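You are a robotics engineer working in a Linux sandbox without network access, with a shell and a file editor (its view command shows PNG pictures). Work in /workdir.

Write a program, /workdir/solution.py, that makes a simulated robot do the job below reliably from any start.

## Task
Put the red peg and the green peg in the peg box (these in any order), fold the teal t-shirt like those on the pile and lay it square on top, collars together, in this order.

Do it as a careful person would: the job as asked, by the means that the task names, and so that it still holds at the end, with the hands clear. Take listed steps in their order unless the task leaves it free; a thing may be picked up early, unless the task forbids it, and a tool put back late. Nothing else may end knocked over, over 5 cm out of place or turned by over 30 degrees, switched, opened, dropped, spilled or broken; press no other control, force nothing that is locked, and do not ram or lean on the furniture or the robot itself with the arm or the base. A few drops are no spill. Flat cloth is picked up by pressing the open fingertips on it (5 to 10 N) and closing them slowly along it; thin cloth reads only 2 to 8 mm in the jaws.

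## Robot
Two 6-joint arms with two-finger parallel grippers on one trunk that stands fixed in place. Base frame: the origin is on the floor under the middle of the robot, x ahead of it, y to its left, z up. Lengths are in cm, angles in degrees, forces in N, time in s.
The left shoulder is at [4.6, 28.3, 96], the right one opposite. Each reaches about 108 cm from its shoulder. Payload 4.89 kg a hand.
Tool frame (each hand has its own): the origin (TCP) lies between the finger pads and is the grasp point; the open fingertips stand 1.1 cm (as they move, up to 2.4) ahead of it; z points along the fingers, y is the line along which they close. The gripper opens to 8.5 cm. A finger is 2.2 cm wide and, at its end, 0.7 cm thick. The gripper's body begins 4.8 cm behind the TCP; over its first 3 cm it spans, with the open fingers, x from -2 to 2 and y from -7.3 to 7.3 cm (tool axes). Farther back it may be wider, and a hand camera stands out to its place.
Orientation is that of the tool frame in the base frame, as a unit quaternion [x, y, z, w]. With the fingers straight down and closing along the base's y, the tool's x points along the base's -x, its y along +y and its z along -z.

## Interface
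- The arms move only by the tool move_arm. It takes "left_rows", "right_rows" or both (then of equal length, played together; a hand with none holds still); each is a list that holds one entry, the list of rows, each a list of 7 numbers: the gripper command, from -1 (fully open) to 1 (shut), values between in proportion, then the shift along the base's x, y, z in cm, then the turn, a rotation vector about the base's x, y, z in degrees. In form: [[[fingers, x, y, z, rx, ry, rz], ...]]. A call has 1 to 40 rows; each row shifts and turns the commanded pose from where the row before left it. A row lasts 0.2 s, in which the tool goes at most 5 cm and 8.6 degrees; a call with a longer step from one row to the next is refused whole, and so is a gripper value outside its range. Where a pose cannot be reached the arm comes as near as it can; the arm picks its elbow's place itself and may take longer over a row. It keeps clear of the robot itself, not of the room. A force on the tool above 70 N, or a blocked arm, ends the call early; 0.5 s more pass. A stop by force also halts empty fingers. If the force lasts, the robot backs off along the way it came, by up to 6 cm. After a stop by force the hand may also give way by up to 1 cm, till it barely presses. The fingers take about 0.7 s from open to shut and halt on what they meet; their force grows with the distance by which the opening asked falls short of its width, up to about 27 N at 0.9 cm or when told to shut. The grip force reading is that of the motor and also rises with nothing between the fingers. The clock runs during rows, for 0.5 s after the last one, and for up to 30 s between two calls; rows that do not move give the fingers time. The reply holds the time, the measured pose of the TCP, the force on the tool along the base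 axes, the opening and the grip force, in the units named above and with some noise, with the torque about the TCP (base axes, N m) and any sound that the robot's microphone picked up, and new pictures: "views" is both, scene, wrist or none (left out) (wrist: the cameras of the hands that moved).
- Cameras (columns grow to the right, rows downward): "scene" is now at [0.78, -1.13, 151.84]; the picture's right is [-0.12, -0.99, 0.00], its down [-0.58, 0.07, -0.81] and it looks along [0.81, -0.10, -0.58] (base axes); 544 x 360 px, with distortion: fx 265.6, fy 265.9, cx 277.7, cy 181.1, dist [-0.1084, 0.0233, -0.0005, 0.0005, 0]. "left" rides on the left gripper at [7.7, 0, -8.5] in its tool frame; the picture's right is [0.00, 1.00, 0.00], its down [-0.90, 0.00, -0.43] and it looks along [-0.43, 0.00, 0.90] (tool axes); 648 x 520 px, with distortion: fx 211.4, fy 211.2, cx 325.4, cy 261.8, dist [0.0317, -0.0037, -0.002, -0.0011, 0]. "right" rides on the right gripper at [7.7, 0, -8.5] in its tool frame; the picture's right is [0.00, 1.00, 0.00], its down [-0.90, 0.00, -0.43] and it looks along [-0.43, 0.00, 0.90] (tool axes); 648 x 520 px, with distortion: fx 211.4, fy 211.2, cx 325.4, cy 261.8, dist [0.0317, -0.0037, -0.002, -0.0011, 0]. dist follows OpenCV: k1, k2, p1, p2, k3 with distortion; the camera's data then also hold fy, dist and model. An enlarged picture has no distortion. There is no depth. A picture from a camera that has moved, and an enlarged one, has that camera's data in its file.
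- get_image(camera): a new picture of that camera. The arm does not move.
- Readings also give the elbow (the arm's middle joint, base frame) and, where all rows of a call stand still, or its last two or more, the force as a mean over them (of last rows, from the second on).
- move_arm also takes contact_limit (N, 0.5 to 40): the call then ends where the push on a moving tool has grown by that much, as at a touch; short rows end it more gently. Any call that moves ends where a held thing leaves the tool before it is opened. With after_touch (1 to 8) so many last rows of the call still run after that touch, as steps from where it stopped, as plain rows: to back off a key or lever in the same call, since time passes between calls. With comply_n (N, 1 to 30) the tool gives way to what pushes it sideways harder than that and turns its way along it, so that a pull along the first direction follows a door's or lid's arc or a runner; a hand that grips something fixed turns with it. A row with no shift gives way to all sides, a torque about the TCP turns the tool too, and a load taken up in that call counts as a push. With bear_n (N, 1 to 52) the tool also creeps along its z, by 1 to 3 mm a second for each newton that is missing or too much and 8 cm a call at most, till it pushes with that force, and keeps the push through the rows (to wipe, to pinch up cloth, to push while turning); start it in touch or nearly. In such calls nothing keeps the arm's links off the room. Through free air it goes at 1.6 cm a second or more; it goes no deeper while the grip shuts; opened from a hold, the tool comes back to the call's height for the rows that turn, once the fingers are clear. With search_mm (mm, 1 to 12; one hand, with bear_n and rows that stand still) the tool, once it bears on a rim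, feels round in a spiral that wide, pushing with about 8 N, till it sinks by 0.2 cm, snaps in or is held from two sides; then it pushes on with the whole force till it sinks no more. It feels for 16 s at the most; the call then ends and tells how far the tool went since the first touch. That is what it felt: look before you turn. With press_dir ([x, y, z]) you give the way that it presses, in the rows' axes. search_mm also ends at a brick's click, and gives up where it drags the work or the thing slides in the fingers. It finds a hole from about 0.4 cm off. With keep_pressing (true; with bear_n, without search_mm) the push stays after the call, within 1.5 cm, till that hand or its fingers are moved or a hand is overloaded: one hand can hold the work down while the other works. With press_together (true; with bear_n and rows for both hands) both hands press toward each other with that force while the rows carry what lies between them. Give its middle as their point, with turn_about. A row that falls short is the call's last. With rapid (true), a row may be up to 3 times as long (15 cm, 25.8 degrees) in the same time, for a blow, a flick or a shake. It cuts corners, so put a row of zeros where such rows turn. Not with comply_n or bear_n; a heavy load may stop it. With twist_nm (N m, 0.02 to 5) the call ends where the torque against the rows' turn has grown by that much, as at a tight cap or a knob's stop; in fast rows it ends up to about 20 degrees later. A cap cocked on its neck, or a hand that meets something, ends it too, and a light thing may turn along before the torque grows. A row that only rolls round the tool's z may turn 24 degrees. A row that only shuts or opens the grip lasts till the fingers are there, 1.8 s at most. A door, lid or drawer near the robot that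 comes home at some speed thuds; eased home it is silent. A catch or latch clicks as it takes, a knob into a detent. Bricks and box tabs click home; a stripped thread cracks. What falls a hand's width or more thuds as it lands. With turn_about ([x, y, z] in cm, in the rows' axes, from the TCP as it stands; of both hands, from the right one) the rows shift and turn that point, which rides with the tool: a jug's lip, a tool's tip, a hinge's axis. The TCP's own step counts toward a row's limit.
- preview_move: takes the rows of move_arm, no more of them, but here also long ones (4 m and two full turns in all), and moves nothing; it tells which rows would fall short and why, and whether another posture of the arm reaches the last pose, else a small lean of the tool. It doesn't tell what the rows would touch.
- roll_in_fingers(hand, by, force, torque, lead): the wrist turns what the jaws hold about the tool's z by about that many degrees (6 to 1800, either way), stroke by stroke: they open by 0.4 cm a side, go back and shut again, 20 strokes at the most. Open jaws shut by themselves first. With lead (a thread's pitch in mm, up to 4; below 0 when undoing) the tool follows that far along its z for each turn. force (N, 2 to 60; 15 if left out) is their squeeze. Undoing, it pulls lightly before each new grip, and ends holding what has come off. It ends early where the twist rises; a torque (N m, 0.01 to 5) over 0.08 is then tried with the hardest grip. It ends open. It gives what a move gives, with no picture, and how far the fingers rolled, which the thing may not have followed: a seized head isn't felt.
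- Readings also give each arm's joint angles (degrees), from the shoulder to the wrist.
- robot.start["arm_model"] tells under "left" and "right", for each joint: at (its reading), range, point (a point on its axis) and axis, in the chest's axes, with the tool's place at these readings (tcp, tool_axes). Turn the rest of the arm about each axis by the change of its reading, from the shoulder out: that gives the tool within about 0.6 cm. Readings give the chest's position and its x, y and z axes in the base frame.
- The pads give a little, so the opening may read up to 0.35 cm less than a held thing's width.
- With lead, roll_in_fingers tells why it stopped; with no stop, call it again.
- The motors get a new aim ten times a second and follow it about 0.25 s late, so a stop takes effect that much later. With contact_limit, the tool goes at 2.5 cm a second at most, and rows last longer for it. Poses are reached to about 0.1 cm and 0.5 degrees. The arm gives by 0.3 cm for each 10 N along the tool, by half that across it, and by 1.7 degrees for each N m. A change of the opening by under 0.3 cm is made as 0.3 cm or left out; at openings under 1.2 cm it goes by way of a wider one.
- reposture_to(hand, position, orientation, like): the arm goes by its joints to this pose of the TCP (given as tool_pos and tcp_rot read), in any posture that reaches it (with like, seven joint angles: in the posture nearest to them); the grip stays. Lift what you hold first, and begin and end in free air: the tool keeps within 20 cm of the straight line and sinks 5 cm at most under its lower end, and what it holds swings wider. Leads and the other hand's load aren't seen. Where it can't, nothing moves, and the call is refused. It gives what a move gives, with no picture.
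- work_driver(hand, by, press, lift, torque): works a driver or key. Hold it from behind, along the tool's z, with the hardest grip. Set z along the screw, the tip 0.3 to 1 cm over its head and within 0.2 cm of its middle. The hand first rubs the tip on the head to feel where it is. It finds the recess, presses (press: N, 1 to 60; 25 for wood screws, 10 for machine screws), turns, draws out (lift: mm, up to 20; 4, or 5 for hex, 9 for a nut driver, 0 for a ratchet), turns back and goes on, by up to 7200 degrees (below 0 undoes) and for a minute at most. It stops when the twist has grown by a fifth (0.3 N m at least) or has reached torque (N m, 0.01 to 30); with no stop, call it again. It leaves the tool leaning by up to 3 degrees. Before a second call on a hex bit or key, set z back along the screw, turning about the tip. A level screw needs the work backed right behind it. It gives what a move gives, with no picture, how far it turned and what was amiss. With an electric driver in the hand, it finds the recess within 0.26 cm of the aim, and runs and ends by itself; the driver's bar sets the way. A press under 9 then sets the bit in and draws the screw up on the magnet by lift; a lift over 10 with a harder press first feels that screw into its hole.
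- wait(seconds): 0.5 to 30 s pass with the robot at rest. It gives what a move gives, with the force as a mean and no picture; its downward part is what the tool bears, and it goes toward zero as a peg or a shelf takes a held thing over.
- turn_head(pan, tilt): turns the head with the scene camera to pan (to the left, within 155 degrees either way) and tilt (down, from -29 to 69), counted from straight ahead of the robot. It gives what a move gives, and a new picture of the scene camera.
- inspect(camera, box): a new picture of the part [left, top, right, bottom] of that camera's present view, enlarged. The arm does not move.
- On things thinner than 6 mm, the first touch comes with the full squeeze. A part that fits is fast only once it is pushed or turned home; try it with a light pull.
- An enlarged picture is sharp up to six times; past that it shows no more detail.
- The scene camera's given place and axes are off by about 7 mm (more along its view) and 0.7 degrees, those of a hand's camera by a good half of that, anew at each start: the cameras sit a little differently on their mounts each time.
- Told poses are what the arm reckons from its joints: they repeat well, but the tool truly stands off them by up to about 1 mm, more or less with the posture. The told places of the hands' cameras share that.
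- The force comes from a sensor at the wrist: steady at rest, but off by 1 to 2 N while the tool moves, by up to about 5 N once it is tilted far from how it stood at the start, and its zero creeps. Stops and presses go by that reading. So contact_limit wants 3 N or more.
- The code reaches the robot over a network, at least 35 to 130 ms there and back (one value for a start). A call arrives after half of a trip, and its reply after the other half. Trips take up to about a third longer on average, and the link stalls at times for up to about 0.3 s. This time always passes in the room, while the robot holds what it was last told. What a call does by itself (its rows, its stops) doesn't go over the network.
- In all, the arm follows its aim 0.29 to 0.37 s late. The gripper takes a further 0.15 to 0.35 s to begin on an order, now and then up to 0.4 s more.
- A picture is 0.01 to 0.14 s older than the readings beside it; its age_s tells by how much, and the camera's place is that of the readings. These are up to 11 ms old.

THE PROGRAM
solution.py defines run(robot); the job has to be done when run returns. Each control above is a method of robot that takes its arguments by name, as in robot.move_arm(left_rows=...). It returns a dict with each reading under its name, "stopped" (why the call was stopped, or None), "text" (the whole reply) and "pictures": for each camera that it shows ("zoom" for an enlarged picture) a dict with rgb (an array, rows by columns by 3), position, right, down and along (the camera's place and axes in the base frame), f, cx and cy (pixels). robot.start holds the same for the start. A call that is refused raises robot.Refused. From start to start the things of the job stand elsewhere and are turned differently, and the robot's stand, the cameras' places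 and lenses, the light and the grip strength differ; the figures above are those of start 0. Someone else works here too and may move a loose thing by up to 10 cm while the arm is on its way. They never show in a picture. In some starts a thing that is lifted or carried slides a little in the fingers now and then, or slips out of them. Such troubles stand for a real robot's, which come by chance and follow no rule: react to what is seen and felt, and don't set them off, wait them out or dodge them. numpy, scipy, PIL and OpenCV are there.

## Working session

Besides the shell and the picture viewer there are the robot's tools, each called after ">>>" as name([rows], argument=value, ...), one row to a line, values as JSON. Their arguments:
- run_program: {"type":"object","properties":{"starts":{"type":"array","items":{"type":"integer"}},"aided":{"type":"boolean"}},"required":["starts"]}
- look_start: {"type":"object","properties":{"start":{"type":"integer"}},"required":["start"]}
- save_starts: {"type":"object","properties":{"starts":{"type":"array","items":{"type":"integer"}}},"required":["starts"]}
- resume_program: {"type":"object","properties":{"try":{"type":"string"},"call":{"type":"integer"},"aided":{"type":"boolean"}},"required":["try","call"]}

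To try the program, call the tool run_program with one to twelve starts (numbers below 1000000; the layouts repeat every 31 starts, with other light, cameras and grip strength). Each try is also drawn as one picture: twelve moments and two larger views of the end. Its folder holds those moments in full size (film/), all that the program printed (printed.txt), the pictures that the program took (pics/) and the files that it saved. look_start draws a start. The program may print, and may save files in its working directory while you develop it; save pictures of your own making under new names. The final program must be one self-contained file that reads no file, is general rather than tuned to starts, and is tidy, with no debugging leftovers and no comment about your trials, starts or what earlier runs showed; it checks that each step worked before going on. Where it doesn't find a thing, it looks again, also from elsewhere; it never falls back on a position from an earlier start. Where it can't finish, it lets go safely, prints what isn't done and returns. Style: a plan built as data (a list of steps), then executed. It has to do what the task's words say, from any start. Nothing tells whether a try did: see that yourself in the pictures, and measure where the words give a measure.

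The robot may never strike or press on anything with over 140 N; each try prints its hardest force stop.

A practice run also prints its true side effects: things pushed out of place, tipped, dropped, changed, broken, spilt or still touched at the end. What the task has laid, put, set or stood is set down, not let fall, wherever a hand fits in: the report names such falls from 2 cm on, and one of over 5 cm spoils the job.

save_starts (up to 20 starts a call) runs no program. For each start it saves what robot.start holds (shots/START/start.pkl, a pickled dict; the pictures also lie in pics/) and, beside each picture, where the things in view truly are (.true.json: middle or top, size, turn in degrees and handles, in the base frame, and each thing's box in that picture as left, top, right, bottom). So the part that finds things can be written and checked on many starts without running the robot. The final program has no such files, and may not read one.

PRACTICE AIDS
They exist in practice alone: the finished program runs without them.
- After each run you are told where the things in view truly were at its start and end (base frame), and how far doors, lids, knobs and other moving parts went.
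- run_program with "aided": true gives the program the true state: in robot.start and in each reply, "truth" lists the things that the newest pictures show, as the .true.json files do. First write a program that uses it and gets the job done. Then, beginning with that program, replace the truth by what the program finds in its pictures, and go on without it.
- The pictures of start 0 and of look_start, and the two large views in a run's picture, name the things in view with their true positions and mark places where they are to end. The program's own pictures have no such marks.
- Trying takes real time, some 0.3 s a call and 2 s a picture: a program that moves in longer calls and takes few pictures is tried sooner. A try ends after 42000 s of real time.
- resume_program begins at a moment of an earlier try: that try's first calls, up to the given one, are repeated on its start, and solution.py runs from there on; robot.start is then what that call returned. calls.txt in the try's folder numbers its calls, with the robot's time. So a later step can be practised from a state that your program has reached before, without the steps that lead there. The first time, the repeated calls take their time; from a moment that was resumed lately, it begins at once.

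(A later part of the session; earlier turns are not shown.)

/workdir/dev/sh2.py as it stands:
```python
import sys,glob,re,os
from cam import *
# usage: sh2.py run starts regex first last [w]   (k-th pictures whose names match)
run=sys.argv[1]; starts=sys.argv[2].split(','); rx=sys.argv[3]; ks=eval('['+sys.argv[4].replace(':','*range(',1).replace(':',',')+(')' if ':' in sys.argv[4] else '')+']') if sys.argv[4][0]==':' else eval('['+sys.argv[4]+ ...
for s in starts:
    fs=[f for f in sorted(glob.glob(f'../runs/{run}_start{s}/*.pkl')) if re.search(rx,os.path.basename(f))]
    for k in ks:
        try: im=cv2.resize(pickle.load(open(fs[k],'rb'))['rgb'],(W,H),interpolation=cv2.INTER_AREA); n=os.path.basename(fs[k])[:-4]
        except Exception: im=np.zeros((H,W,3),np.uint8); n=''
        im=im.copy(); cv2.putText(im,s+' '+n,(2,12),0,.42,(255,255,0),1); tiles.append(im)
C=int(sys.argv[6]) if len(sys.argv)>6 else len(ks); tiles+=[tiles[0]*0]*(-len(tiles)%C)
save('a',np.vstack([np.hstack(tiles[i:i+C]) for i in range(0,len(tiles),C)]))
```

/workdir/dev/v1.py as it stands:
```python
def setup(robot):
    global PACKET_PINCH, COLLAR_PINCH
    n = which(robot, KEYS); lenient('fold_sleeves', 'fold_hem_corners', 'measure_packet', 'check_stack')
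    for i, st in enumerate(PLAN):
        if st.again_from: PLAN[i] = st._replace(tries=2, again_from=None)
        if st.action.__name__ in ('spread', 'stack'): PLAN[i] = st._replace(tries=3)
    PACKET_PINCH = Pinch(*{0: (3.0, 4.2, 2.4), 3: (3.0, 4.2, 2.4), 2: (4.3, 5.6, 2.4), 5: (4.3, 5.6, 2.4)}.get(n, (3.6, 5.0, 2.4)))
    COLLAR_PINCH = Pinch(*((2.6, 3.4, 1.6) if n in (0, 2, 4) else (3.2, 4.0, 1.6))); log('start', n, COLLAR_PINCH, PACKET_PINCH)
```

View /workdir/tmp/a.png

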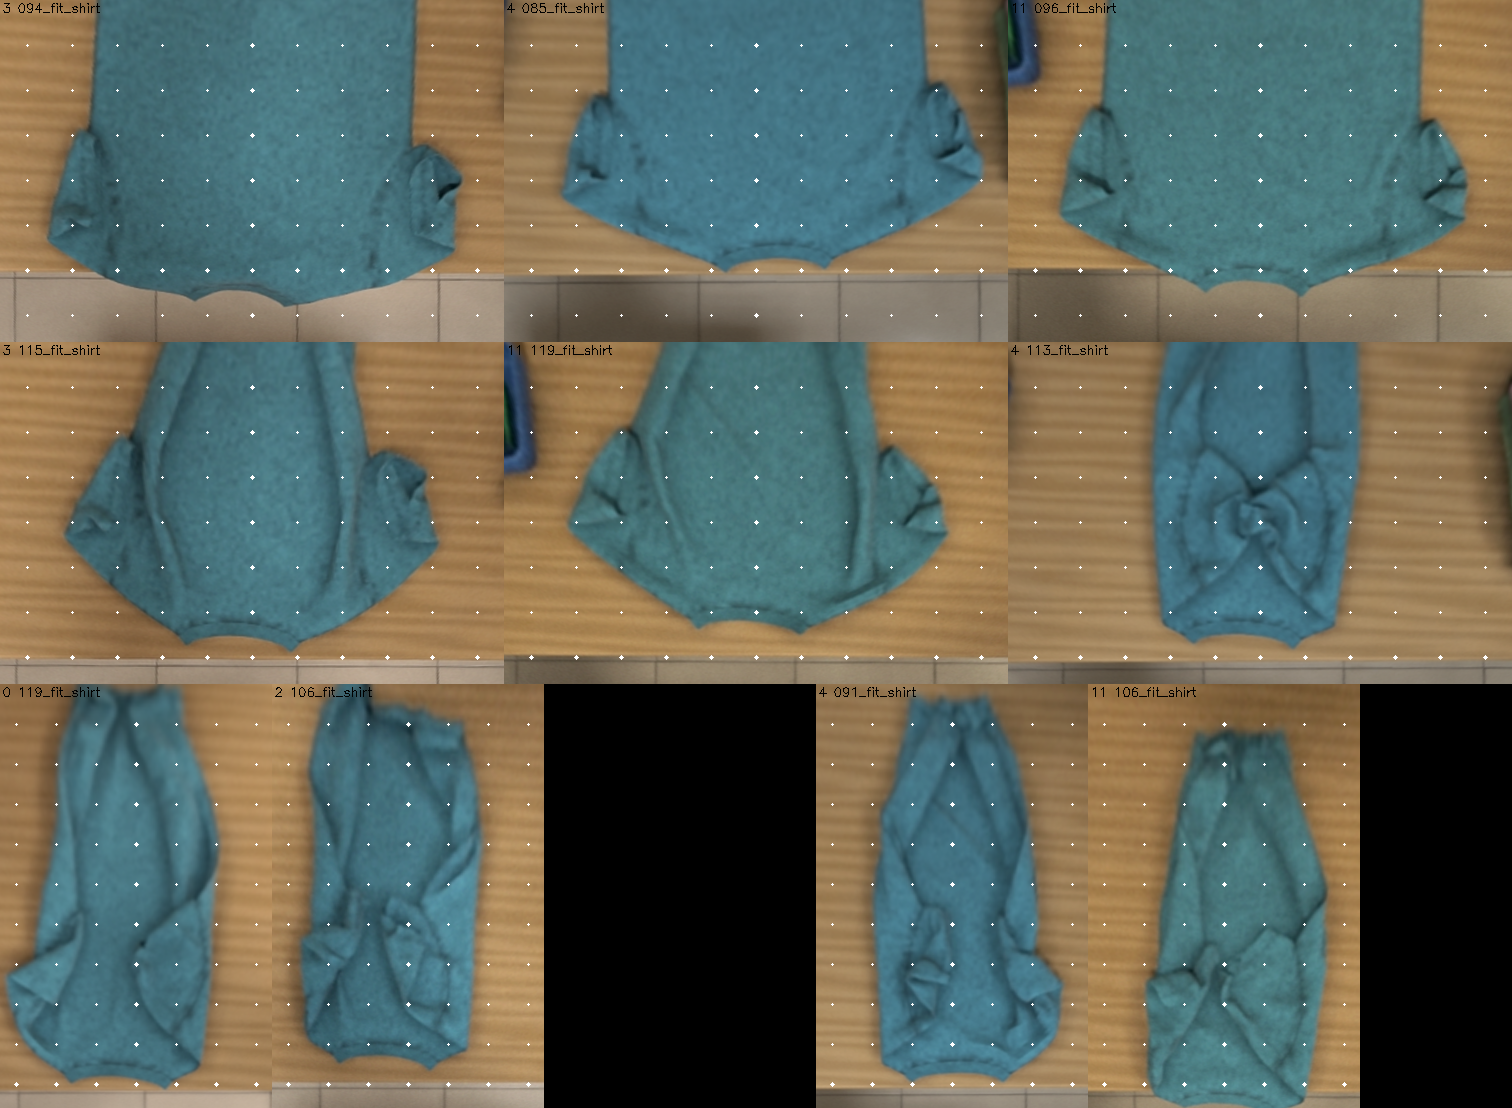

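```bash
cd /workdir/dev; sed -n '/STEP spread/,/STEP push/p' ../runs/015_start5/log.txt | grep -v "press\|lay_stretched n3\|let_go" | cut -c1-135; rm -f ../tmp/a.png; python3 sh2.py 015 5 '[0-9]_(z_)?(trail|see_hem)|z_lay_str' :0:28 228 7
```

```text
STEP spread the shirt call 69
71 PIC 071_trail right t0.0 [[80.9,-10.8,74.6],[83.5,-6.5,74.2],[87.4,-12.2,74.1],[86.4,7.0,74.3]] [90.6,-4.8,74.2] 82.0
75 take_corner.pinch n5 t114.5 r635 l[85.0,5.1,76.6] F[-1.0,-0.0,6.0] o0.29  
76 spread.trail n29 t121.1 r820 l[78.0,21.2,111.2] F[0.0,-0.0,0.0] o0.29  
77 ZOOM [[80.0,18.8,74.2],[76.6,-2.7,74.2],[77.2,-5.6,74.9],[79.0,20.7,108.2]] [80.5,17.5,81.8] 109.9
79 PIC 079_trail right t0.0 [[80.0,18.8,74.2],[76.6,-2.7,74.2],[77.2,-5.6,74.9],[79.0,20.7,108.2]] [80.5,17.5,81.8] 109.9
82 take_corner.pinch n5 t129.8 r1063 r[71.9,-6.4,76.8] F[-0.0,2.0,4.0] o0.31  
83 spread.lay_stretched n21 t134.8 r1195 l[65.1,24.0,113.5] F[0.0,-2.0,0.0] o0.29 r[64.7,-26.0,113.2] F[-0.0,2.0,-1.0] o0.29  
84 ZOOM [[65.8,-2.4,86.5],[68.2,-22.6,108.1],[67.7,-20.6,86.1],[65.8,23.0,110.5]] [67.5,7.1,89.5] 112.1
85 spread.lay_stretched n20 t139.8 r1338 l[101.4,22.1,77.8] F[0.0,0.0,0.0] o0.29 r[101.3,-21.2,78.4] F[0.0,2.0,1.0] o0.29  
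86 ZOOM [[80.1,-6.3,74.7],[105.9,-19.4,75.1],[81.9,-24.1,74.8],[102.8,21.0,75.4]] [82.5,4.5,74.2] 77.5
88 ZOOM [[80.0,-6.3,74.7],[104.7,-18.3,75.4],[81.9,-24.1,74.8],[102.8,20.9,75.4]] [82.5,4.6,74.2] 78.2
90 PIC 090_see_hem right t0.0 [[80.0,-6.3,74.7],[106.1,-20.9,74.6],[81.9,-24.1,74.8],[102.8,20.9,75.5]] [82.5,4.6,74.2] 79.8
   fit (F([79.3,-7.3],-175),0.71)
94 take_corner.pinch n5 t152.8 r1760 r[82.2,-24.2,76.6] F[0.0,2.0,4.0] o0.21  
95 spread.lay_stretched n29 t159.4 r1926 l[65.1,24.1,113.4] F[-0.0,-1.0,-0.0] o0.29 r[64.8,-25.9,113.3] F[0.0,2.0,-1.0] o0.23  
96 ZOOM [[69.6,-3.1,85.8],[71.1,-14.2,74.2],[64.8,-26.2,111.2],[65.7,23.0,110.6]] [63.5,0.2,98.8] 112.1
97 spread.lay_stretched n20 t164.5 r2052 l[101.4,22.1,77.9] F[-0.0,0.0,0.0] o0.29 r[101.2,-21.2,78.4] F[0.0,1.0,-0.0] o0.23  
98 ZOOM [[68.0,17.1,74.3],[67.2,-18.9,74.9],[101.8,-21.4,76.4],[102.7,20.9,75.5]] [91.7,-1.8,74.7] 77.1
100 ZOOM [[68.0,17.1,74.3],[67.3,-18.8,74.9],[100.8,-21.6,75.2],[102.7,20.9,75.5]] [91.7,-1.8,74.6] 77.0
102 PIC 102_see_hem right t0.0 [[68.0,17.1,74.3],[67.3,-18.8,74.9],[103.3,-24.9,74.8],[102.7,20.9,75.5]] [91.7,-1.8,74.7] 77.4
   fit (F([66.9,-0.9],178),0.25)
103 spread n3 t171.4 r2273 l[101.5,22.0,77.6] F[0.0,1.0,1.0] o4.47  
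104 ZOOM [[68.0,17.1,74.3],[67.2,-18.8,74.9],[103.3,-24.9,74.8],[101.7,21.8,74.2]] [91.6,-1.9,74.6] 77.4
PRINT spread the shirt: the shirt does not lie flat and face up
106 ZOOM [[68.0,17.1,74.3],[67.2,-18.8,74.9],[103.3,-24.9,74.8],[101.7,21.8,74.2]] [91.6,-1.9,74.6] 77.4
STEP spread the shirt call 106
108 PIC 108_trail right t0.0 [[68.0,17.1,74.3],[67.2,-18.8,74.9],[103.3,-24.9,74.8],[102.2,21.6,74.1]] [91.6,-1.9,74.6] 77.4
113 take_corner.pinch n5 t187.4 r2529 l[77.8,-17.4,76.6] F[0.0,1.0,6.0] o0.31  
114 spread.trail n29 t194.1 r2694 l[78.0,21.1,111.2] F[0.0,-0.0,-0.0] o0.31  
115 ZOOM [[80.0,27.3,75.6],[73.2,21.9,103.0],[78.0,25.7,82.2],[80.7,12.6,74.1]] [73.7,9.7,74.3] 110.3
117 PIC 117_trail right t0.0 [[80.0,27.3,75.5],[73.0,22.1,103.0],[78.0,25.7,82.2],[80.7,12.6,74.1]] [73.7,9.7,74.3] 110.4
120 take_corner.pinch n5 t203.1 r2898 r[81.8,4.3,76.8] F[0.0,2.0,5.0] o0.29  
121 spread.lay_stretched n22 t208.3 r3002 l[65.0,23.7,113.4] F[0.0,-11.0,0.0] o0.31 r[64.7,-25.7,113.1] F[0.0,12.0,-0.0] o0.29  
122 ZOOM [[65.0,8.6,84.8],[60.2,28.4,105.7],[65.2,3.9,93.8],[66.3,-25.1,97.0]] [63.0,-21.1,107.0] 113.0
123 spread.lay_stretched n20 t213.3 r3127 l[101.6,22.4,77.9] F[0.0,-1.0,1.0] o0.31 r[101.4,-21.5,78.5] F[-0.0,2.0,-1.0] o0.29  
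124 ZOOM [[78.7,6.0,76.3],[96.4,28.7,74.6],[86.7,1.9,74.6],[96.7,-27.0,74.1]] [101.3,-19.0,74.6] 78.6
126 ZOOM [[78.4,7.1,76.3],[97.2,30.2,75.0],[86.6,2.8,74.6],[96.9,-25.6,74.1]] [101.4,-16.4,74.8] 78.5
128 PIC 128_see_hem right t0.0 [[78.4,7.1,76.3],[97.2,30.2,75.0],[86.6,2.8,74.6],[96.9,-25.7,74.2]] [101.4,-16.4,74.9] 78.5
   fit (F([88.1,19.0],139),0.38)
129 spread n3 t220.2 r3313 l[101.7,22.4,77.6] F[0.0,1.0,0.0] o4.52  
130 ZOOM [[78.4,7.1,76.3],[97.8,30.5,74.6],[86.6,2.8,74.6],[96.9,-25.7,74.2]] [101.4,-16.4,74.9] 78.5
PRINT spread the shirt: the shirt does not lie flat and face up
132 ZOOM [[78.4,7.1,76.3],[97.8,30.5,74.6],[86.6,2.8,74.6],[96.9,-25.7,74.2]] [101.4,-16.4,74.9] 78.5
STEP spread the shirt call 132
134 PIC 134_trail right t0.0 [[78.4,7.1,76.3],[97.8,30.5,74.6],[86.6,2.8,74.6],[96.9,-25.7,74.2]] [101.4,-16.4,74.9] 78.5
137 take_corner.pinch n5 t237.6 r3516 l[93.0,-9.0,76.8] F[2.0,1.0,4.0] o0.21  
138 spread.trail n29 t244.2 r3664 l[78.0,21.0,111.4] F[0.0,-0.0,-1.0] o0.16  
139 ZOOM [[78.4,-1.0,74.1],[83.4,8.1,74.2],[78.6,23.8,94.6],[74.1,15.3,74.1]] [76.8,22.8,97.1] 109.5
141 PIC 141_trail right t0.0 [[78.4,-1.0,74.1],[83.4,8.1,74.2],[78.7,23.6,94.6],[74.1,15.3,74.1]] [76.8,22.7,97.1] 109.4
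144 take_corner.pinch n5 t253.2 r3817 r[76.5,-2.1,76.8] F[-0.0,2.0,5.0] o0.21  
145 spread.lay_stretched n23 t258.6 r3962 l[65.1,24.0,113.5] F[0.0,-1.0,-1.0] o0.16 r[64.8,-25.9,113.1] F[0.0,1.0,-1.0] o0.21  
146 ZOOM [[65.6,-23.5,108.4],[67.3,-12.2,84.5],[67.0,25.5,96.4],[66.0,-0.8,78.9]] [64.6,19.4,99.2] 111.6
147 spread.lay_stretched n20 t264.6 r4104 l[101.4,22.1,77.9] F[0.0,0.0,-0.0] o0.16 r[101.2,-21.2,78.4] F[-0.0,2.0,-0.0] o0.21  
148 ZOOM [[100.7,-21.5,75.6],[77.6,-15.2,74.2],[88.6,23.4,74.5],[71.9,-4.7,74.2]] [90.7,16.9,74.6] 77.6
150 ZOOM [[98.9,-21.5,74.9],[77.6,-15.1,74.2],[88.6,23.4,74.5],[71.9,-4.7,74.2]] [90.7,16.9,74.6] 77.1
152 PIC 152_see_hem right t0.0 [[99.5,-21.9,75.8],[77.6,-15.1,74.2],[88.6,23.4,74.5],[71.9,-4.7,74.2]] [90.8,16.9,74.6] 77.7
   fit (F([80.3,9.2],145),0.67)
153 spread n3 t272.5 r4276 l[101.4,22.2,77.6] F[0.0,1.0,0.0] o4.55  
154 ZOOM [[99.5,-21.9,75.8],[77.6,-15.1,74.2],[88.6,23.4,74.5],[71.9,-4.7,74.2]] [90.7,16.9,74.6] 77.7
PRINT spread the shirt: the shirt does not lie flat and face up
156 ZOOM [[99.5,-21.9,75.8],[77.6,-15.1,74.2],[88.6,23.4,74.5],[71.9,-4.7,74.2]] [90.7,16.9,74.6] 77.7
STEP push the pile back call 156
```

View /workdir/tmp/a.png

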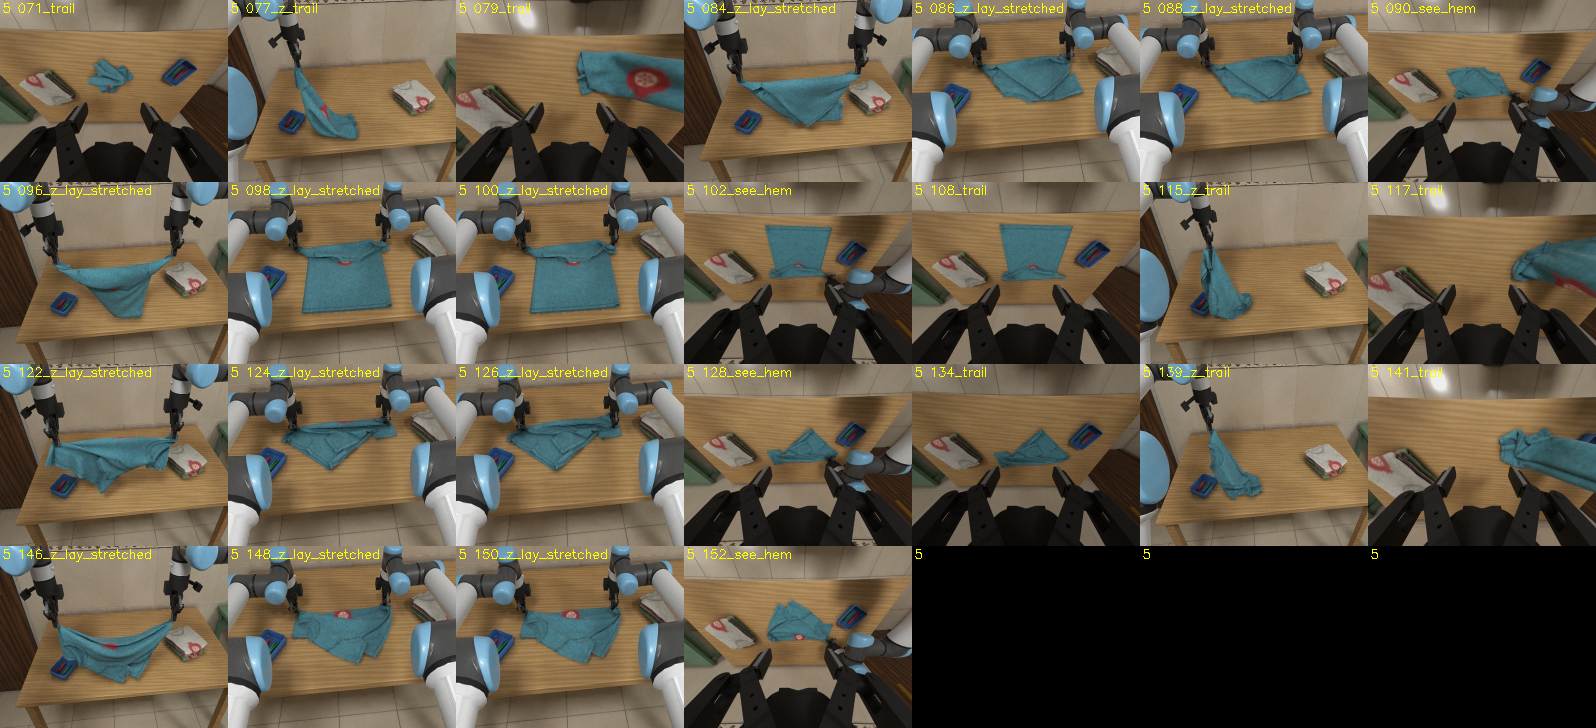

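```bash
cd /workdir/dev; wc -l p1_base.py p2_vision.py p3_job.py hooks.py k.py v1.py; cat p1_base.py
```

```text
  312 p1_base.py
  215 p2_vision.py
  810 p3_job.py
  107 hooks.py
    1 k.py
    8 v1.py
 1453 total
"""Put two pegs in their box, fold a t-shirt and lay it on the pile of folded ones.

The shirt is stretched between its sleeves and drawn up over the table's edge, which smooths it; taken
by its hem it is drawn up once more, face down, and folded.  Laying it on the pile takes both hands,
so the pile is slid to where both reach and is pushed back to its place afterwards.
Lengths are in cm, angles in degrees.
"""
from collections import Counter, namedtuple

import cv2
import numpy as np
from scipy import ndimage, optimize
from scipy.spatial.transform import Rotation

HANDS = ('left', 'right')
SIDE = {'left': 1, 'right': -1}
OTHER = {'left': 'right', 'right': 'left'}
UP = np.array([0.0, 0.0, 1.0])
OPEN = 8.5

USUAL_TABLE_HEIGHT = 75.0
WOOD = (0.26, -0.42)        # log(red / green) and log(blue / green) of a wooden top
PEG_THICKNESS = 1.6
BOX_HEIGHT = 3.5
PILE_HEIGHT = 6.2

# The shirt's pattern: t runs from the tips of the collar to the hem, s across.
SHIRT_LENGTH = 48.7
BODY_HALF_WIDTH = 17.2
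PRINT_FROM_HEM = 27.0
COLLAR_PROFILE = {0.0: 1.1, 3.0: 0.8, 5.5: 0.0, 7.0: 0.95, 10.0: 2.15, 14.4: 4.1}      # s: t

# Where it is held.
SLEEVE_SPAN = 50.0
HEM_HOLD = 15.4             # s
CORNER_HOLD = 44.2          # t
SLEEVE_HOLD = 15.0          # t
FOLD_MARGIN = 1.25          # a side is turned over this far inside the finished edge
COLLAR_LEAD = 0.7           # the collar is laid this far past the hem

# A pinch at the end of folded cloth: how much it takes in, with what opening, and how far from the sides.
Pinch = namedtuple('Pinch', 'bite opening inset')
COLLAR_PINCH = Pinch(3.1, 4.0, 1.6)
PACKET_PINCH = Pinch(3.6, 5.0, 2.4)
CLOTH_PRESS = 7.0           # N
ARM_STIFFNESS = 25.0        # N/cm


class Trouble(Exception):
    """A step did not work."""


class Miss(Trouble):
    """A step did not work, but left everything as it was."""


# ---------------------------------------------------------------- geometry

def vec(*values):
    return np.array(values, float)


def heading(az):
    return vec(np.cos(np.radians(az)), np.sin(np.radians(az)), 0)


def azimuth(v):
    return float(np.degrees(np.arctan2(v[1], v[0])))


def wrap(angle, period=360):
    return (angle + period / 2) % period - period / 2


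def gap(p, q):
    return float(np.hypot(p[0] - q[0], p[1] - q[1]))


def level(p, z):
    return vec(p[0], p[1], z)


def turn(axis, angle):
    return Rotation.from_rotvec(axis * angle, degrees=True)


class Frame:
    """A place on the table and a direction."""

    def __init__(self, origin, az):
        self.origin, self.az = np.array(origin, float), az
        self.x, self.y = heading(az), heading(az + 90)

    def at(self, ahead=0.0, left=0.0, up=0.0):
        return self.origin + ahead * self.x + left * self.y + up * UP

    def local(self, points):
        shift = np.asarray(points)[..., :2] - self.origin[:2]
        return np.stack([shift @ self.x[:2], shift @ self.y[:2]], -1)

    def moved(self, ahead=0.0, left=0.0, angle=0.0):
        return Frame(self.at(ahead, left), self.az + angle)


class Rect(Frame):
    """A rectangle round its frame's origin."""

    def __init__(self, origin, az, length, width):
        super().__init__(origin, az)
        self.length, self.width = length, width

    def corners(self):
        return np.array([self.at(a * self.length / 2, b * self.width / 2)
                         for a, b in ((1, 1), (-1, 1), (-1, -1), (1, -1))])

    def placed(self, origin, az):
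        return Rect(origin, az, self.length, self.width)

    def facing(self, az):
        """The same rectangle, with the one of its four directions that lies nearest to az."""
        quarters = round(wrap(az - self.az) / 90)
        size = (self.width, self.length) if quarters % 2 else (self.length, self.width)
        return Rect(self.origin, wrap(self.az + 90 * quarters), *size)


# ---------------------------------------------------------------- arms

def tool(yaw, tilt=0.0, towards=None):
    """Fingers down and closing across yaw, their tips then swung by tilt towards a direction."""
    towards = yaw if towards is None else towards
    return turn(heading(towards - 90), tilt) * turn(UP, yaw) * Rotation.from_quat([0, 1, 0, 0])


def tip_lead(opening):
    """How far the fingertips stand ahead of the grasp point."""
    return 2.4 - 1.3 * (opening / OPEN) ** 2.2


def corner_drop(rot):
    """How far a leaning fingertip's lower corner lies under its middle."""
    return 1.1 * abs(rot.as_matrix()[2, 0])


def slant(rot):
    """The angle between the fingers and the vertical."""
    return np.degrees(np.arccos(np.clip(-rot.as_matrix()[2, 2], -1, 1)))


def arm_base(hand):
    return vec(6, 42 * SIDE[hand], 96)


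def outward(hand, point):
    return azimuth(point - arm_base(hand))


def nearest_hand(point):
    return min(HANDS, key=lambda hand: gap(point, arm_base(hand)))


def margins(hand, tip, rot):
    """What the arm has to spare at this fingertip pose: in its stretch and in its joints' ranges."""
    upper, fore = 42.5, 39.2
    x_axis, _, z_axis = rot.as_matrix().T
    wrist = tip - 26.6 * z_axis - arm_base(hand)
    pan = azimuth(wrist) + SIDE[hand] * np.degrees(np.arcsin(13.4 / max(np.hypot(*wrist[:2]), 13.5)))
    link = np.cross(z_axis, heading(pan + 90))
    link /= max(np.linalg.norm(link), 1e-9)
    out, up = (wrist - 10 * link) @ heading(pan), (wrist - 10 * link)[2]
    span = np.hypot(out, up)
    elbow = np.arccos(np.clip((span ** 2 - upper ** 2 - fore ** 2) / (2 * upper * fore), -1, 1))
    shoulder = np.arctan2(out, up) - np.arctan2(fore * np.sin(elbow), upper + fore * np.cos(elbow))
    pitch = shoulder + elbow + np.arctan2(link[2], link @ heading(pan))
    roll = np.arctan2(z_axis @ np.cross(link, x_axis), -link @ x_axis)
    spare = vec(112, 150, 273, 175) - np.degrees([shoulder, elbow, pitch, abs(roll)])
    return 81.5 - span, spare.min() / 3


def slack(hand, tip, rot):
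    return min(margins(hand, tip, rot))


def leaned(hand, tip, rot, tilt):
    """This orientation with the fingertips swung away from the arm's base."""
    return turn(heading(outward(hand, tip) - 90), tilt) * rot


def stretched(hand, tip, rot):
    """This orientation, leaned outward as far as the arm's length calls for."""
    for tilt in range(0, 80):
        if margins(hand, tip, leaned(hand, tip, rot, tilt))[0] > 0.6:
            return leaned(hand, tip, rot, tilt)
    return rot


def reach(lane, across, tilt=44):
    """How far along a lane both hands reach at table height, each that far to its side of the middle."""
    for ahead in np.arange(SHIRT_LENGTH, 10, -0.5):
        tips = {hand: lane.at(ahead, SIDE[hand] * across, 2) for hand in HANDS}
        if all(margins(hand, tip, leaned(hand, tip, tool(lane.az), tilt))[0] > 0.8 for hand, tip in tips.items()):
            break
    return ahead


def least_tilt(poses, least=0, most=34):
    """The smallest tilt at which all of poses(tilt), as (hand, tip, rot), can be reached; else None."""
    for tilt in np.arange(least, most + 1, 2.0):
        if all(slack(*pose) > 0.8 for pose in poses(tilt)):
            return tilt
    return None


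def natural_yaw(hand, point, axis):
    """The direction along an axis that points away from the arm."""
    away = outward(hand, point) - 10 * SIDE[hand]
    return away + wrap(axis - away, 180)


def upright(hand, points, axis, least=0, most=34):
    """An orientation that closes across the axis, with level fingertips, and reaches all points."""
    yaw = natural_yaw(hand, points[0], axis)
    tilt = least_tilt(lambda t: [(hand, p, tool(yaw, t)) for p in points], least, most)
    return None if tilt is None else tool(yaw, tilt)


def pair(frame, ahead, up, width, tilt=0.0, lean=0.0):
    """Both hands side by side, closing along the frame, tilted forward and leaning apart."""
    return {hand: (frame.at(ahead, SIDE[hand] * width / 2, up),
                   turn(frame.x, -SIDE[hand] * lean) * tool(frame.az - 90 * SIDE[hand], tilt, frame.az))
            for hand in HANDS}


def listed(key):
    return [(hand, *key[hand][:2]) for hand in HANDS if hand in key]


def jaws(opening, hands=HANDS, rows=1):
    return dict({hand: (None, None, opening) for hand in hands}, rows=rows)


def pause(rows=1):
    return {'rows': rows}


class Arms:
    """Moves the fingertips through keys: {hand: (tip, rot, opening), 'rows': at least, 'step': cm a row}.

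    What a key leaves out stays as it is.
    """

    def __init__(self, robot):
        self.robot, self.reading = robot, robot.start
        self.opening = {hand: robot.start[hand + '_opening'] for hand in HANDS}

    def rot(self, hand):
        return Rotation.from_quat(self.reading[hand + '_tcp_rot'])

    def tip(self, hand):
        return vec(*self.reading[hand + '_tool_pos']) + tip_lead(self.opening[hand]) * self.rot(hand).apply(UP)

    def width(self, hand):
        return self.reading[hand + '_opening']

    def bearing(self, hand):
        return self.reading[hand + '_wrist_force'][2]

    def holds(self, hand):
        return self.opening[hand] == 0 and self.width(hand) > 0.08

    def rows(self, keys):
        hands = [hand for hand in HANDS if any(hand in key for key in keys)]
        rows = {hand: [] for hand in hands}
        state = {hand: (self.tip(hand), self.rot(hand), self.opening[hand]) for hand in hands}
        for key in keys:
            count, step, legs = key.get('rows', 1), key.get('step', 4.9), {}
            for hand in hands:
                tip0, rot0, open0 = state[hand]
                asked = (*key.get(hand, ()), None, None, None)
                tip, rot, opening = (old if new is None else new for new, old in zip(asked, state[hand]))
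                rot = stretched(hand, tip, rot)
                shift = tip - tip_lead(opening) * rot.apply(UP) - tip0 + tip_lead(open0) * rot0.apply(UP)
                twist = (rot * rot0.inv()).as_rotvec(degrees=True)
                legs[hand], state[hand] = (open0, opening, shift, twist), (tip, rot, opening)
                count = max(count, int(np.ceil(np.linalg.norm(shift) / step)),
                            int(np.ceil(np.linalg.norm(twist) / (1.7 * max(step, 5)))))
            for hand, (open0, opening, shift, twist) in legs.items():
                for width in np.linspace(open0, opening, count + 1)[1:]:
                    grip = np.clip(1 - 2 * width / OPEN, -1, 1)
                    rows[hand].append([float(x) for x in (grip, *shift / count, *twist / count)])
        return rows, state

    def move(self, *keys, feel=None):
        """Play the keys.  With feel (N) the move may end at a touch; tells whether it did."""
        rows, goal = self.rows(keys)
        options = {'contact_limit': feel} if feel else {}
        if any(key.get('step', 0) > 5 for key in keys):
            options['rapid'] = True
        for first in range(0, len(next(iter(rows.values()))), 40):
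            part = {hand + '_rows': [own[first:first + 40]] for hand, own in rows.items()}
            self.reading = self.robot.move_arm(**part, **options)
            if self.reading['stopped']:
                break
        before = dict(self.opening)
        self.opening.update({hand: goal[hand][2] for hand in goal})
        missed = any(np.linalg.norm(self.tip(hand) - goal[hand][0]) > 2.5 for hand in goal)
        if self.reading['stopped'] or missed:
            for hand in goal:
                shut = self.width(hand) < 2.2 and 0 in (before[hand], goal[hand][2])
                self.opening[hand] = 0 if shut else self.width(hand)
            if not (feel and self.reading['stopped']):
                raise Trouble(self.reading['stopped'] or 'an arm fell short of its aim')
        return bool(self.reading['stopped'])
```

```bash
cd /workdir/dev; cat p2_vision.py
```

```text
# ---------------------------------------------------------------- pictures

def project(picture, points):
    shift = points - np.asarray(picture['position'])
    depth = shift @ np.asarray(picture['along'])
    x, y = (shift @ np.asarray(picture[axis]) / np.maximum(depth, 1e-3) for axis in ('right', 'down'))
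    r2 = np.minimum(x * x + y * y, 10)
    if picture.get('dist') is not None:
        k1, k2, p1, p2, k3 = picture['dist']
        gain = 1 + k1 * r2 + k2 * r2 ** 2 + k3 * r2 ** 3
        x, y = (x * gain + 2 * p1 * x * y + p2 * (r2 + 2 * x * x),
                y * gain + p1 * (r2 + 2 * y * y) + 2 * p2 * x * y)
    pixels = np.stack([picture['f'] * x + picture['cx'], picture.get('fy', picture['f']) * y + picture['cy']], -1)
    pixels[(depth <= 0) | (r2 > 4.5)] = -1000
    return pixels.astype(np.float32)


def chroma(rgb):
    logs = np.log(rgb.astype(np.float32) + 4)
    return np.stack([logs[..., 0] - logs[..., 1], logs[..., 2] - logs[..., 1], logs[..., 1]], -1)


def disc(radius):
    size = 2 * int(round(radius)) + 1
    return cv2.getStructuringElement(cv2.MORPH_ELLIPSE, (size, size))


class Top:
    """A picture redrawn from above at one height, and sorted into colours measured against the table's."""

    def __init__(self, picture, centre, z, half=45, scale=4):
        self.scale, self.z, self.eye = scale, z, np.asarray(picture['position'])
        self.corner = vec(centre[0], centre[1]) - half + 0.5 / scale
        steps = np.arange(int(2 * half * scale)) / scale
        self.grid = np.stack(np.meshgrid(self.corner[0] + steps, self.corner[1] + steps, indexing='ij'), -1)
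        pixels = project(picture, np.dstack([self.grid, np.full(self.grid.shape[:2], z)]))
        rgb = cv2.GaussianBlur(np.ascontiguousarray(picture['rgb']), (3, 3), 0.7)
        inside = ((pixels > 1) & (pixels < vec(rgb.shape[1], rgb.shape[0]) - 2)).all(-1)
        inside[[0, -1]] = inside[:, [0, -1]] = False
        sample = chroma(rgb[::4, ::4]).reshape(-1, 3)
        wood = sample[(np.abs(sample[:, :2] - WOOD) < 0.12).all(-1)]
        wood = np.median(wood, 0) if len(wood) > 50 else vec(*WOOD, 4.8)
        a, b, light = np.moveaxis(chroma(cv2.remap(rgb, pixels, None, cv2.INTER_LINEAR)) - wood, -1, 0)
        grey = (a > -0.42) & (a < -0.09) & (b > 0.17) & (b < 0.6)
        self.seen = inside & ~self.grown(self.cleaned(grey & (light < -0.95), 0.5), 0.8)
        self.table = inside & (np.abs(a) < 0.12) & (np.abs(b) < 0.14)
        self.blue = inside & (a < -0.3) & (b > 0.66)
        self.teal = inside & (a < -0.4) & (b > 0.2) & (b < 0.66) & (b < 0.1 - 0.85 * a) & (light > -1.3)
        self.red = inside & (a > 0.28) & (b > -0.15)
        self.green = inside & (a < -0.33) & (b < 0.12)
        self.white = inside & grey & (light > -0.5)

    def grown(self, mask, radius):
        return cv2.dilate(mask.astype(np.uint8), disc(radius * self.scale)) > 0

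    def cleaned(self, mask, radius):
        return cv2.morphologyEx(mask.astype(np.uint8), cv2.MORPH_OPEN, disc(radius * self.scale)) > 0

    def closed(self, mask, radius):
        return ndimage.binary_fill_holes(~self.cleaned(~mask, radius))

    def area(self, mask):
        return mask.sum() / self.scale ** 2

    def blobs(self, mask, least, most):
        labels, _ = ndimage.label(mask)
        areas = np.bincount(labels.ravel()) / self.scale ** 2
        return [labels == i for i in np.argsort(-areas) if i and least <= areas[i] <= most][:12]

    def rim_share(self, blob, mask):
        rim = self.grown(blob, 2.2) & ~self.grown(blob, 1.0) & self.seen
        return mask[rim].mean() if rim.any() else 0.0

    def contour(self, blob):
        line = max(cv2.findContours(blob.astype(np.uint8), cv2.RETR_EXTERNAL, cv2.CHAIN_APPROX_NONE)[0], key=len)
        return line[:, 0, ::-1] / self.scale + self.corner

    def rect(self, blob, z):
        (x, y), (length, width), az = cv2.minAreaRect(self.contour(blob).astype(np.float32))
        return Rect((x, y, z), az, length + 1 / self.scale, width + 1 / self.scale)

    def read(self, field, points):
        cells = (points - self.corner) * self.scale
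        return ndimage.map_coordinates(field, [cells[..., 0], cells[..., 1]], order=1, mode='nearest')

    def fit(self, blob, lines, guesses, z, usable=None):
        """Lay lines (the blob on their right) on the blob's edge; gives their frame and the mean misfit."""
        inward = ndimage.distance_transform_edt(blob) - ndimage.distance_transform_edt(~blob) - blob + 0.5
        inward /= self.scale
        weight = (self.seen if usable is None else self.seen & usable).astype(float)
        points, normals = sampled(lines)
        offsets = vec(0, 1.5, -1.5)[:, None]
        probes = points + offsets[..., None] * normals

        def misfit(poses):
            x, y, angle = (poses[..., i, None, None] for i in range(3))
            cos, sin = np.cos(angle / 15), np.sin(angle / 15)
            places = np.stack([x + cos * probes[..., 0] - sin * probes[..., 1],
                               y + sin * probes[..., 0] + cos * probes[..., 1]], -1)
            errors = np.minimum(np.abs(self.read(inward, places) - 0.9 * offsets), 1.5)
            counts = self.read(weight, places)
            hidden = 1 - counts.mean((-1, -2))
            return (errors * counts).mean((-1, -2)) + 0.4 * hidden + 3 * np.maximum(hidden - 0.45, 0)

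        starts = np.array([[*guess.origin[:2], 15 * np.radians(guess.az)] for guess in guesses])
        simplex = np.vstack([np.zeros(3), 0.8 * np.eye(3)])
        best = min((optimize.minimize(misfit, start, method='Nelder-Mead',
                                      options={'xatol': 0.05, 'fatol': 0.003, 'initial_simplex': start + simplex})
                    for start in starts[np.argsort(misfit(starts))[:5]]), key=lambda result: result.fun)
        return Frame((*best.x[:2], z), wrap(np.degrees(best.x[2] / 15))), float(best.fun)


def sampled(lines):
    """Points about 1 cm apart along lines, and the normals to their right."""
    points, normals = [], []
    for start, end in (leg for line in lines for leg in zip(np.array(line[:-1]), np.array(line[1:]))):
        length = np.linalg.norm(end - start)
        count = max(int(round(length)), 1)
        points += [start + (end - start) * (i + 0.5) / count for i in range(count)]
        normals += [vec(end[1] - start[1], start[0] - end[0]) / length] * count
    return np.array(points), np.array(normals)


def rect_line(rect):
    a, b = rect.length / 2, rect.width / 2
    return [(-a, -b), (-a, b), (a, b), (a, -b), (-a, -b)]


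def collar_depth(s):
    return np.interp(abs(s), list(COLLAR_PROFILE), list(COLLAR_PROFILE.values()))


def collar_line(half_width):
    return [(collar_depth(s), s) for s in np.linspace(-half_width, half_width, 21)]


def hem_line(half_width, sides, t=SHIRT_LENGTH):
    """The hem at t, and that much of both sides."""
    return [(t - sides, half_width), (t, half_width), (t, -half_width), (t - sides, -half_width)]


def see_shirt(top):
    cloth = top.cleaned(top.teal, 0.5)
    blobs = [blob for blob in top.blobs(cloth, 60, 6000) if top.rim_share(blob, top.table | top.white) > 0.4]
    blobs.sort(key=lambda blob: top.rim_share(blob, top.table) < 0.25)
    if not blobs:
        return None
    print_patch = top.grown(top.red, 0.6) & top.closed(blobs[0], 5) & ~top.table
    return ndimage.binary_fill_holes(blobs[0] | print_patch)


def see_packet(top, blob, like):
    """The folded shirt's rectangle by the middles of its edges, and how far anything stands out of that."""
    guesses = [Frame(top.grid[blob].mean(0), like.az + angle) for angle in range(-30, 31, 6)]
    frame, _ = top.fit(blob, [rect_line(like)], guesses, like.origin[2])
    points = frame.local(top.contour(blob))
    half, edges = vec(like.length, like.width) / 2, np.zeros((2, 2))
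    for axis in (0, 1):
        along = points[np.abs(points[:, 1 - axis]) < 0.7 * half[1 - axis], axis]
        if not (along < 0).any() or not (along > 0).any():
            return None, None
        edges[:, axis] = np.median(along[along < 0]), np.median(along[along > 0])
    rect = Rect(frame.at(*edges.mean(0)), frame.az, *(edges[1] - edges[0] + 1 / top.scale))
    return rect, float(np.maximum(edges[0] - points, points - edges[1]).max())


def see_box(top, z):
    blobs = [blob for blob in top.blobs(top.closed(top.blue, 0.7), 70, 330) if top.rim_share(blob, top.table) > 0.4]
    return top.rect(blobs[0], z) if blobs else None


def see_pile(top, z):
    """The top shirt of the pile, pointing from its print to its collar."""
    for blob in top.blobs(top.cleaned(top.closed(top.cleaned(top.white, 0.4) | top.red, 0.6), 2), 280, 800):
        if top.rim_share(blob, top.table) > 0.3 and top.area(blob & top.red) > 5:
            rect = top.rect(blob, z)
            return rect.facing(azimuth(rect.origin[:2] - top.grid[blob & top.red].mean(0)))
    return None


def see_peg(top, colour, z):
    found = []
    for blob in top.blobs(~top.cleaned(~getattr(top, colour), 0.4), 2.5, 32):
        points = top.grid[blob]
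        axis = np.linalg.eigh(np.cov(points.T))[1][:, 1]
        spans = Frame(points.mean(0), azimuth(axis)).local(points)
        (near, right), (far, left) = np.percentile(spans, [1, 99], axis=0)
        bare = top.rim_share(blob, top.table | top.blue | top.green | top.red)
        if 4 < far - near < 11 and left - right < 5 and top.rim_share(blob, top.white) < 0.25:
            middle = points.mean(0) + axis * (near + far) / 2
            found.append((bare - 0.1 * abs(far - near - 7), Frame((*middle, z), azimuth(axis))))
    return max(found, key=lambda item: item[0])[1] if found else None


def see_edge(top, near):
    """The table's edge on the robot's side, as a frame abreast of a point on the table, facing inward."""
    table = max(top.blobs(top.cleaned(top.closed(top.table, 0.8), 1), 500, 1e5), key=np.sum, default=None)
    if table is None:
        return None
    points = top.contour(table)
    points = points[top.read(top.grown(~top.seen, 1.5).astype(float), points) == 0] - near[:2]
    best = (0, None, None)
    for az in azimuth(near) + np.arange(-70, 70, 0.5):
        depths = points @ heading(az)[:2]
        counts, bins = np.histogram(depths, np.arange(-60, -2, 0.5))
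        counts = counts[1:] + counts[:-1]
        if counts.max() > best[0]:
            best = (counts.max(), az, np.abs(depths - bins[counts.argmax() + 1]) < 0.7)
    if best[0] < 25 * top.scale:
        return None
    inliers = points[best[2]]
    az = best[1] + wrap(azimuth(np.linalg.eigh(np.cov(inliers.T))[1][:, 0]) - best[1], 180)
    return Frame(level(near, top.z) + heading(az) * (inliers.mean(0) @ heading(az)[:2]), az)
```

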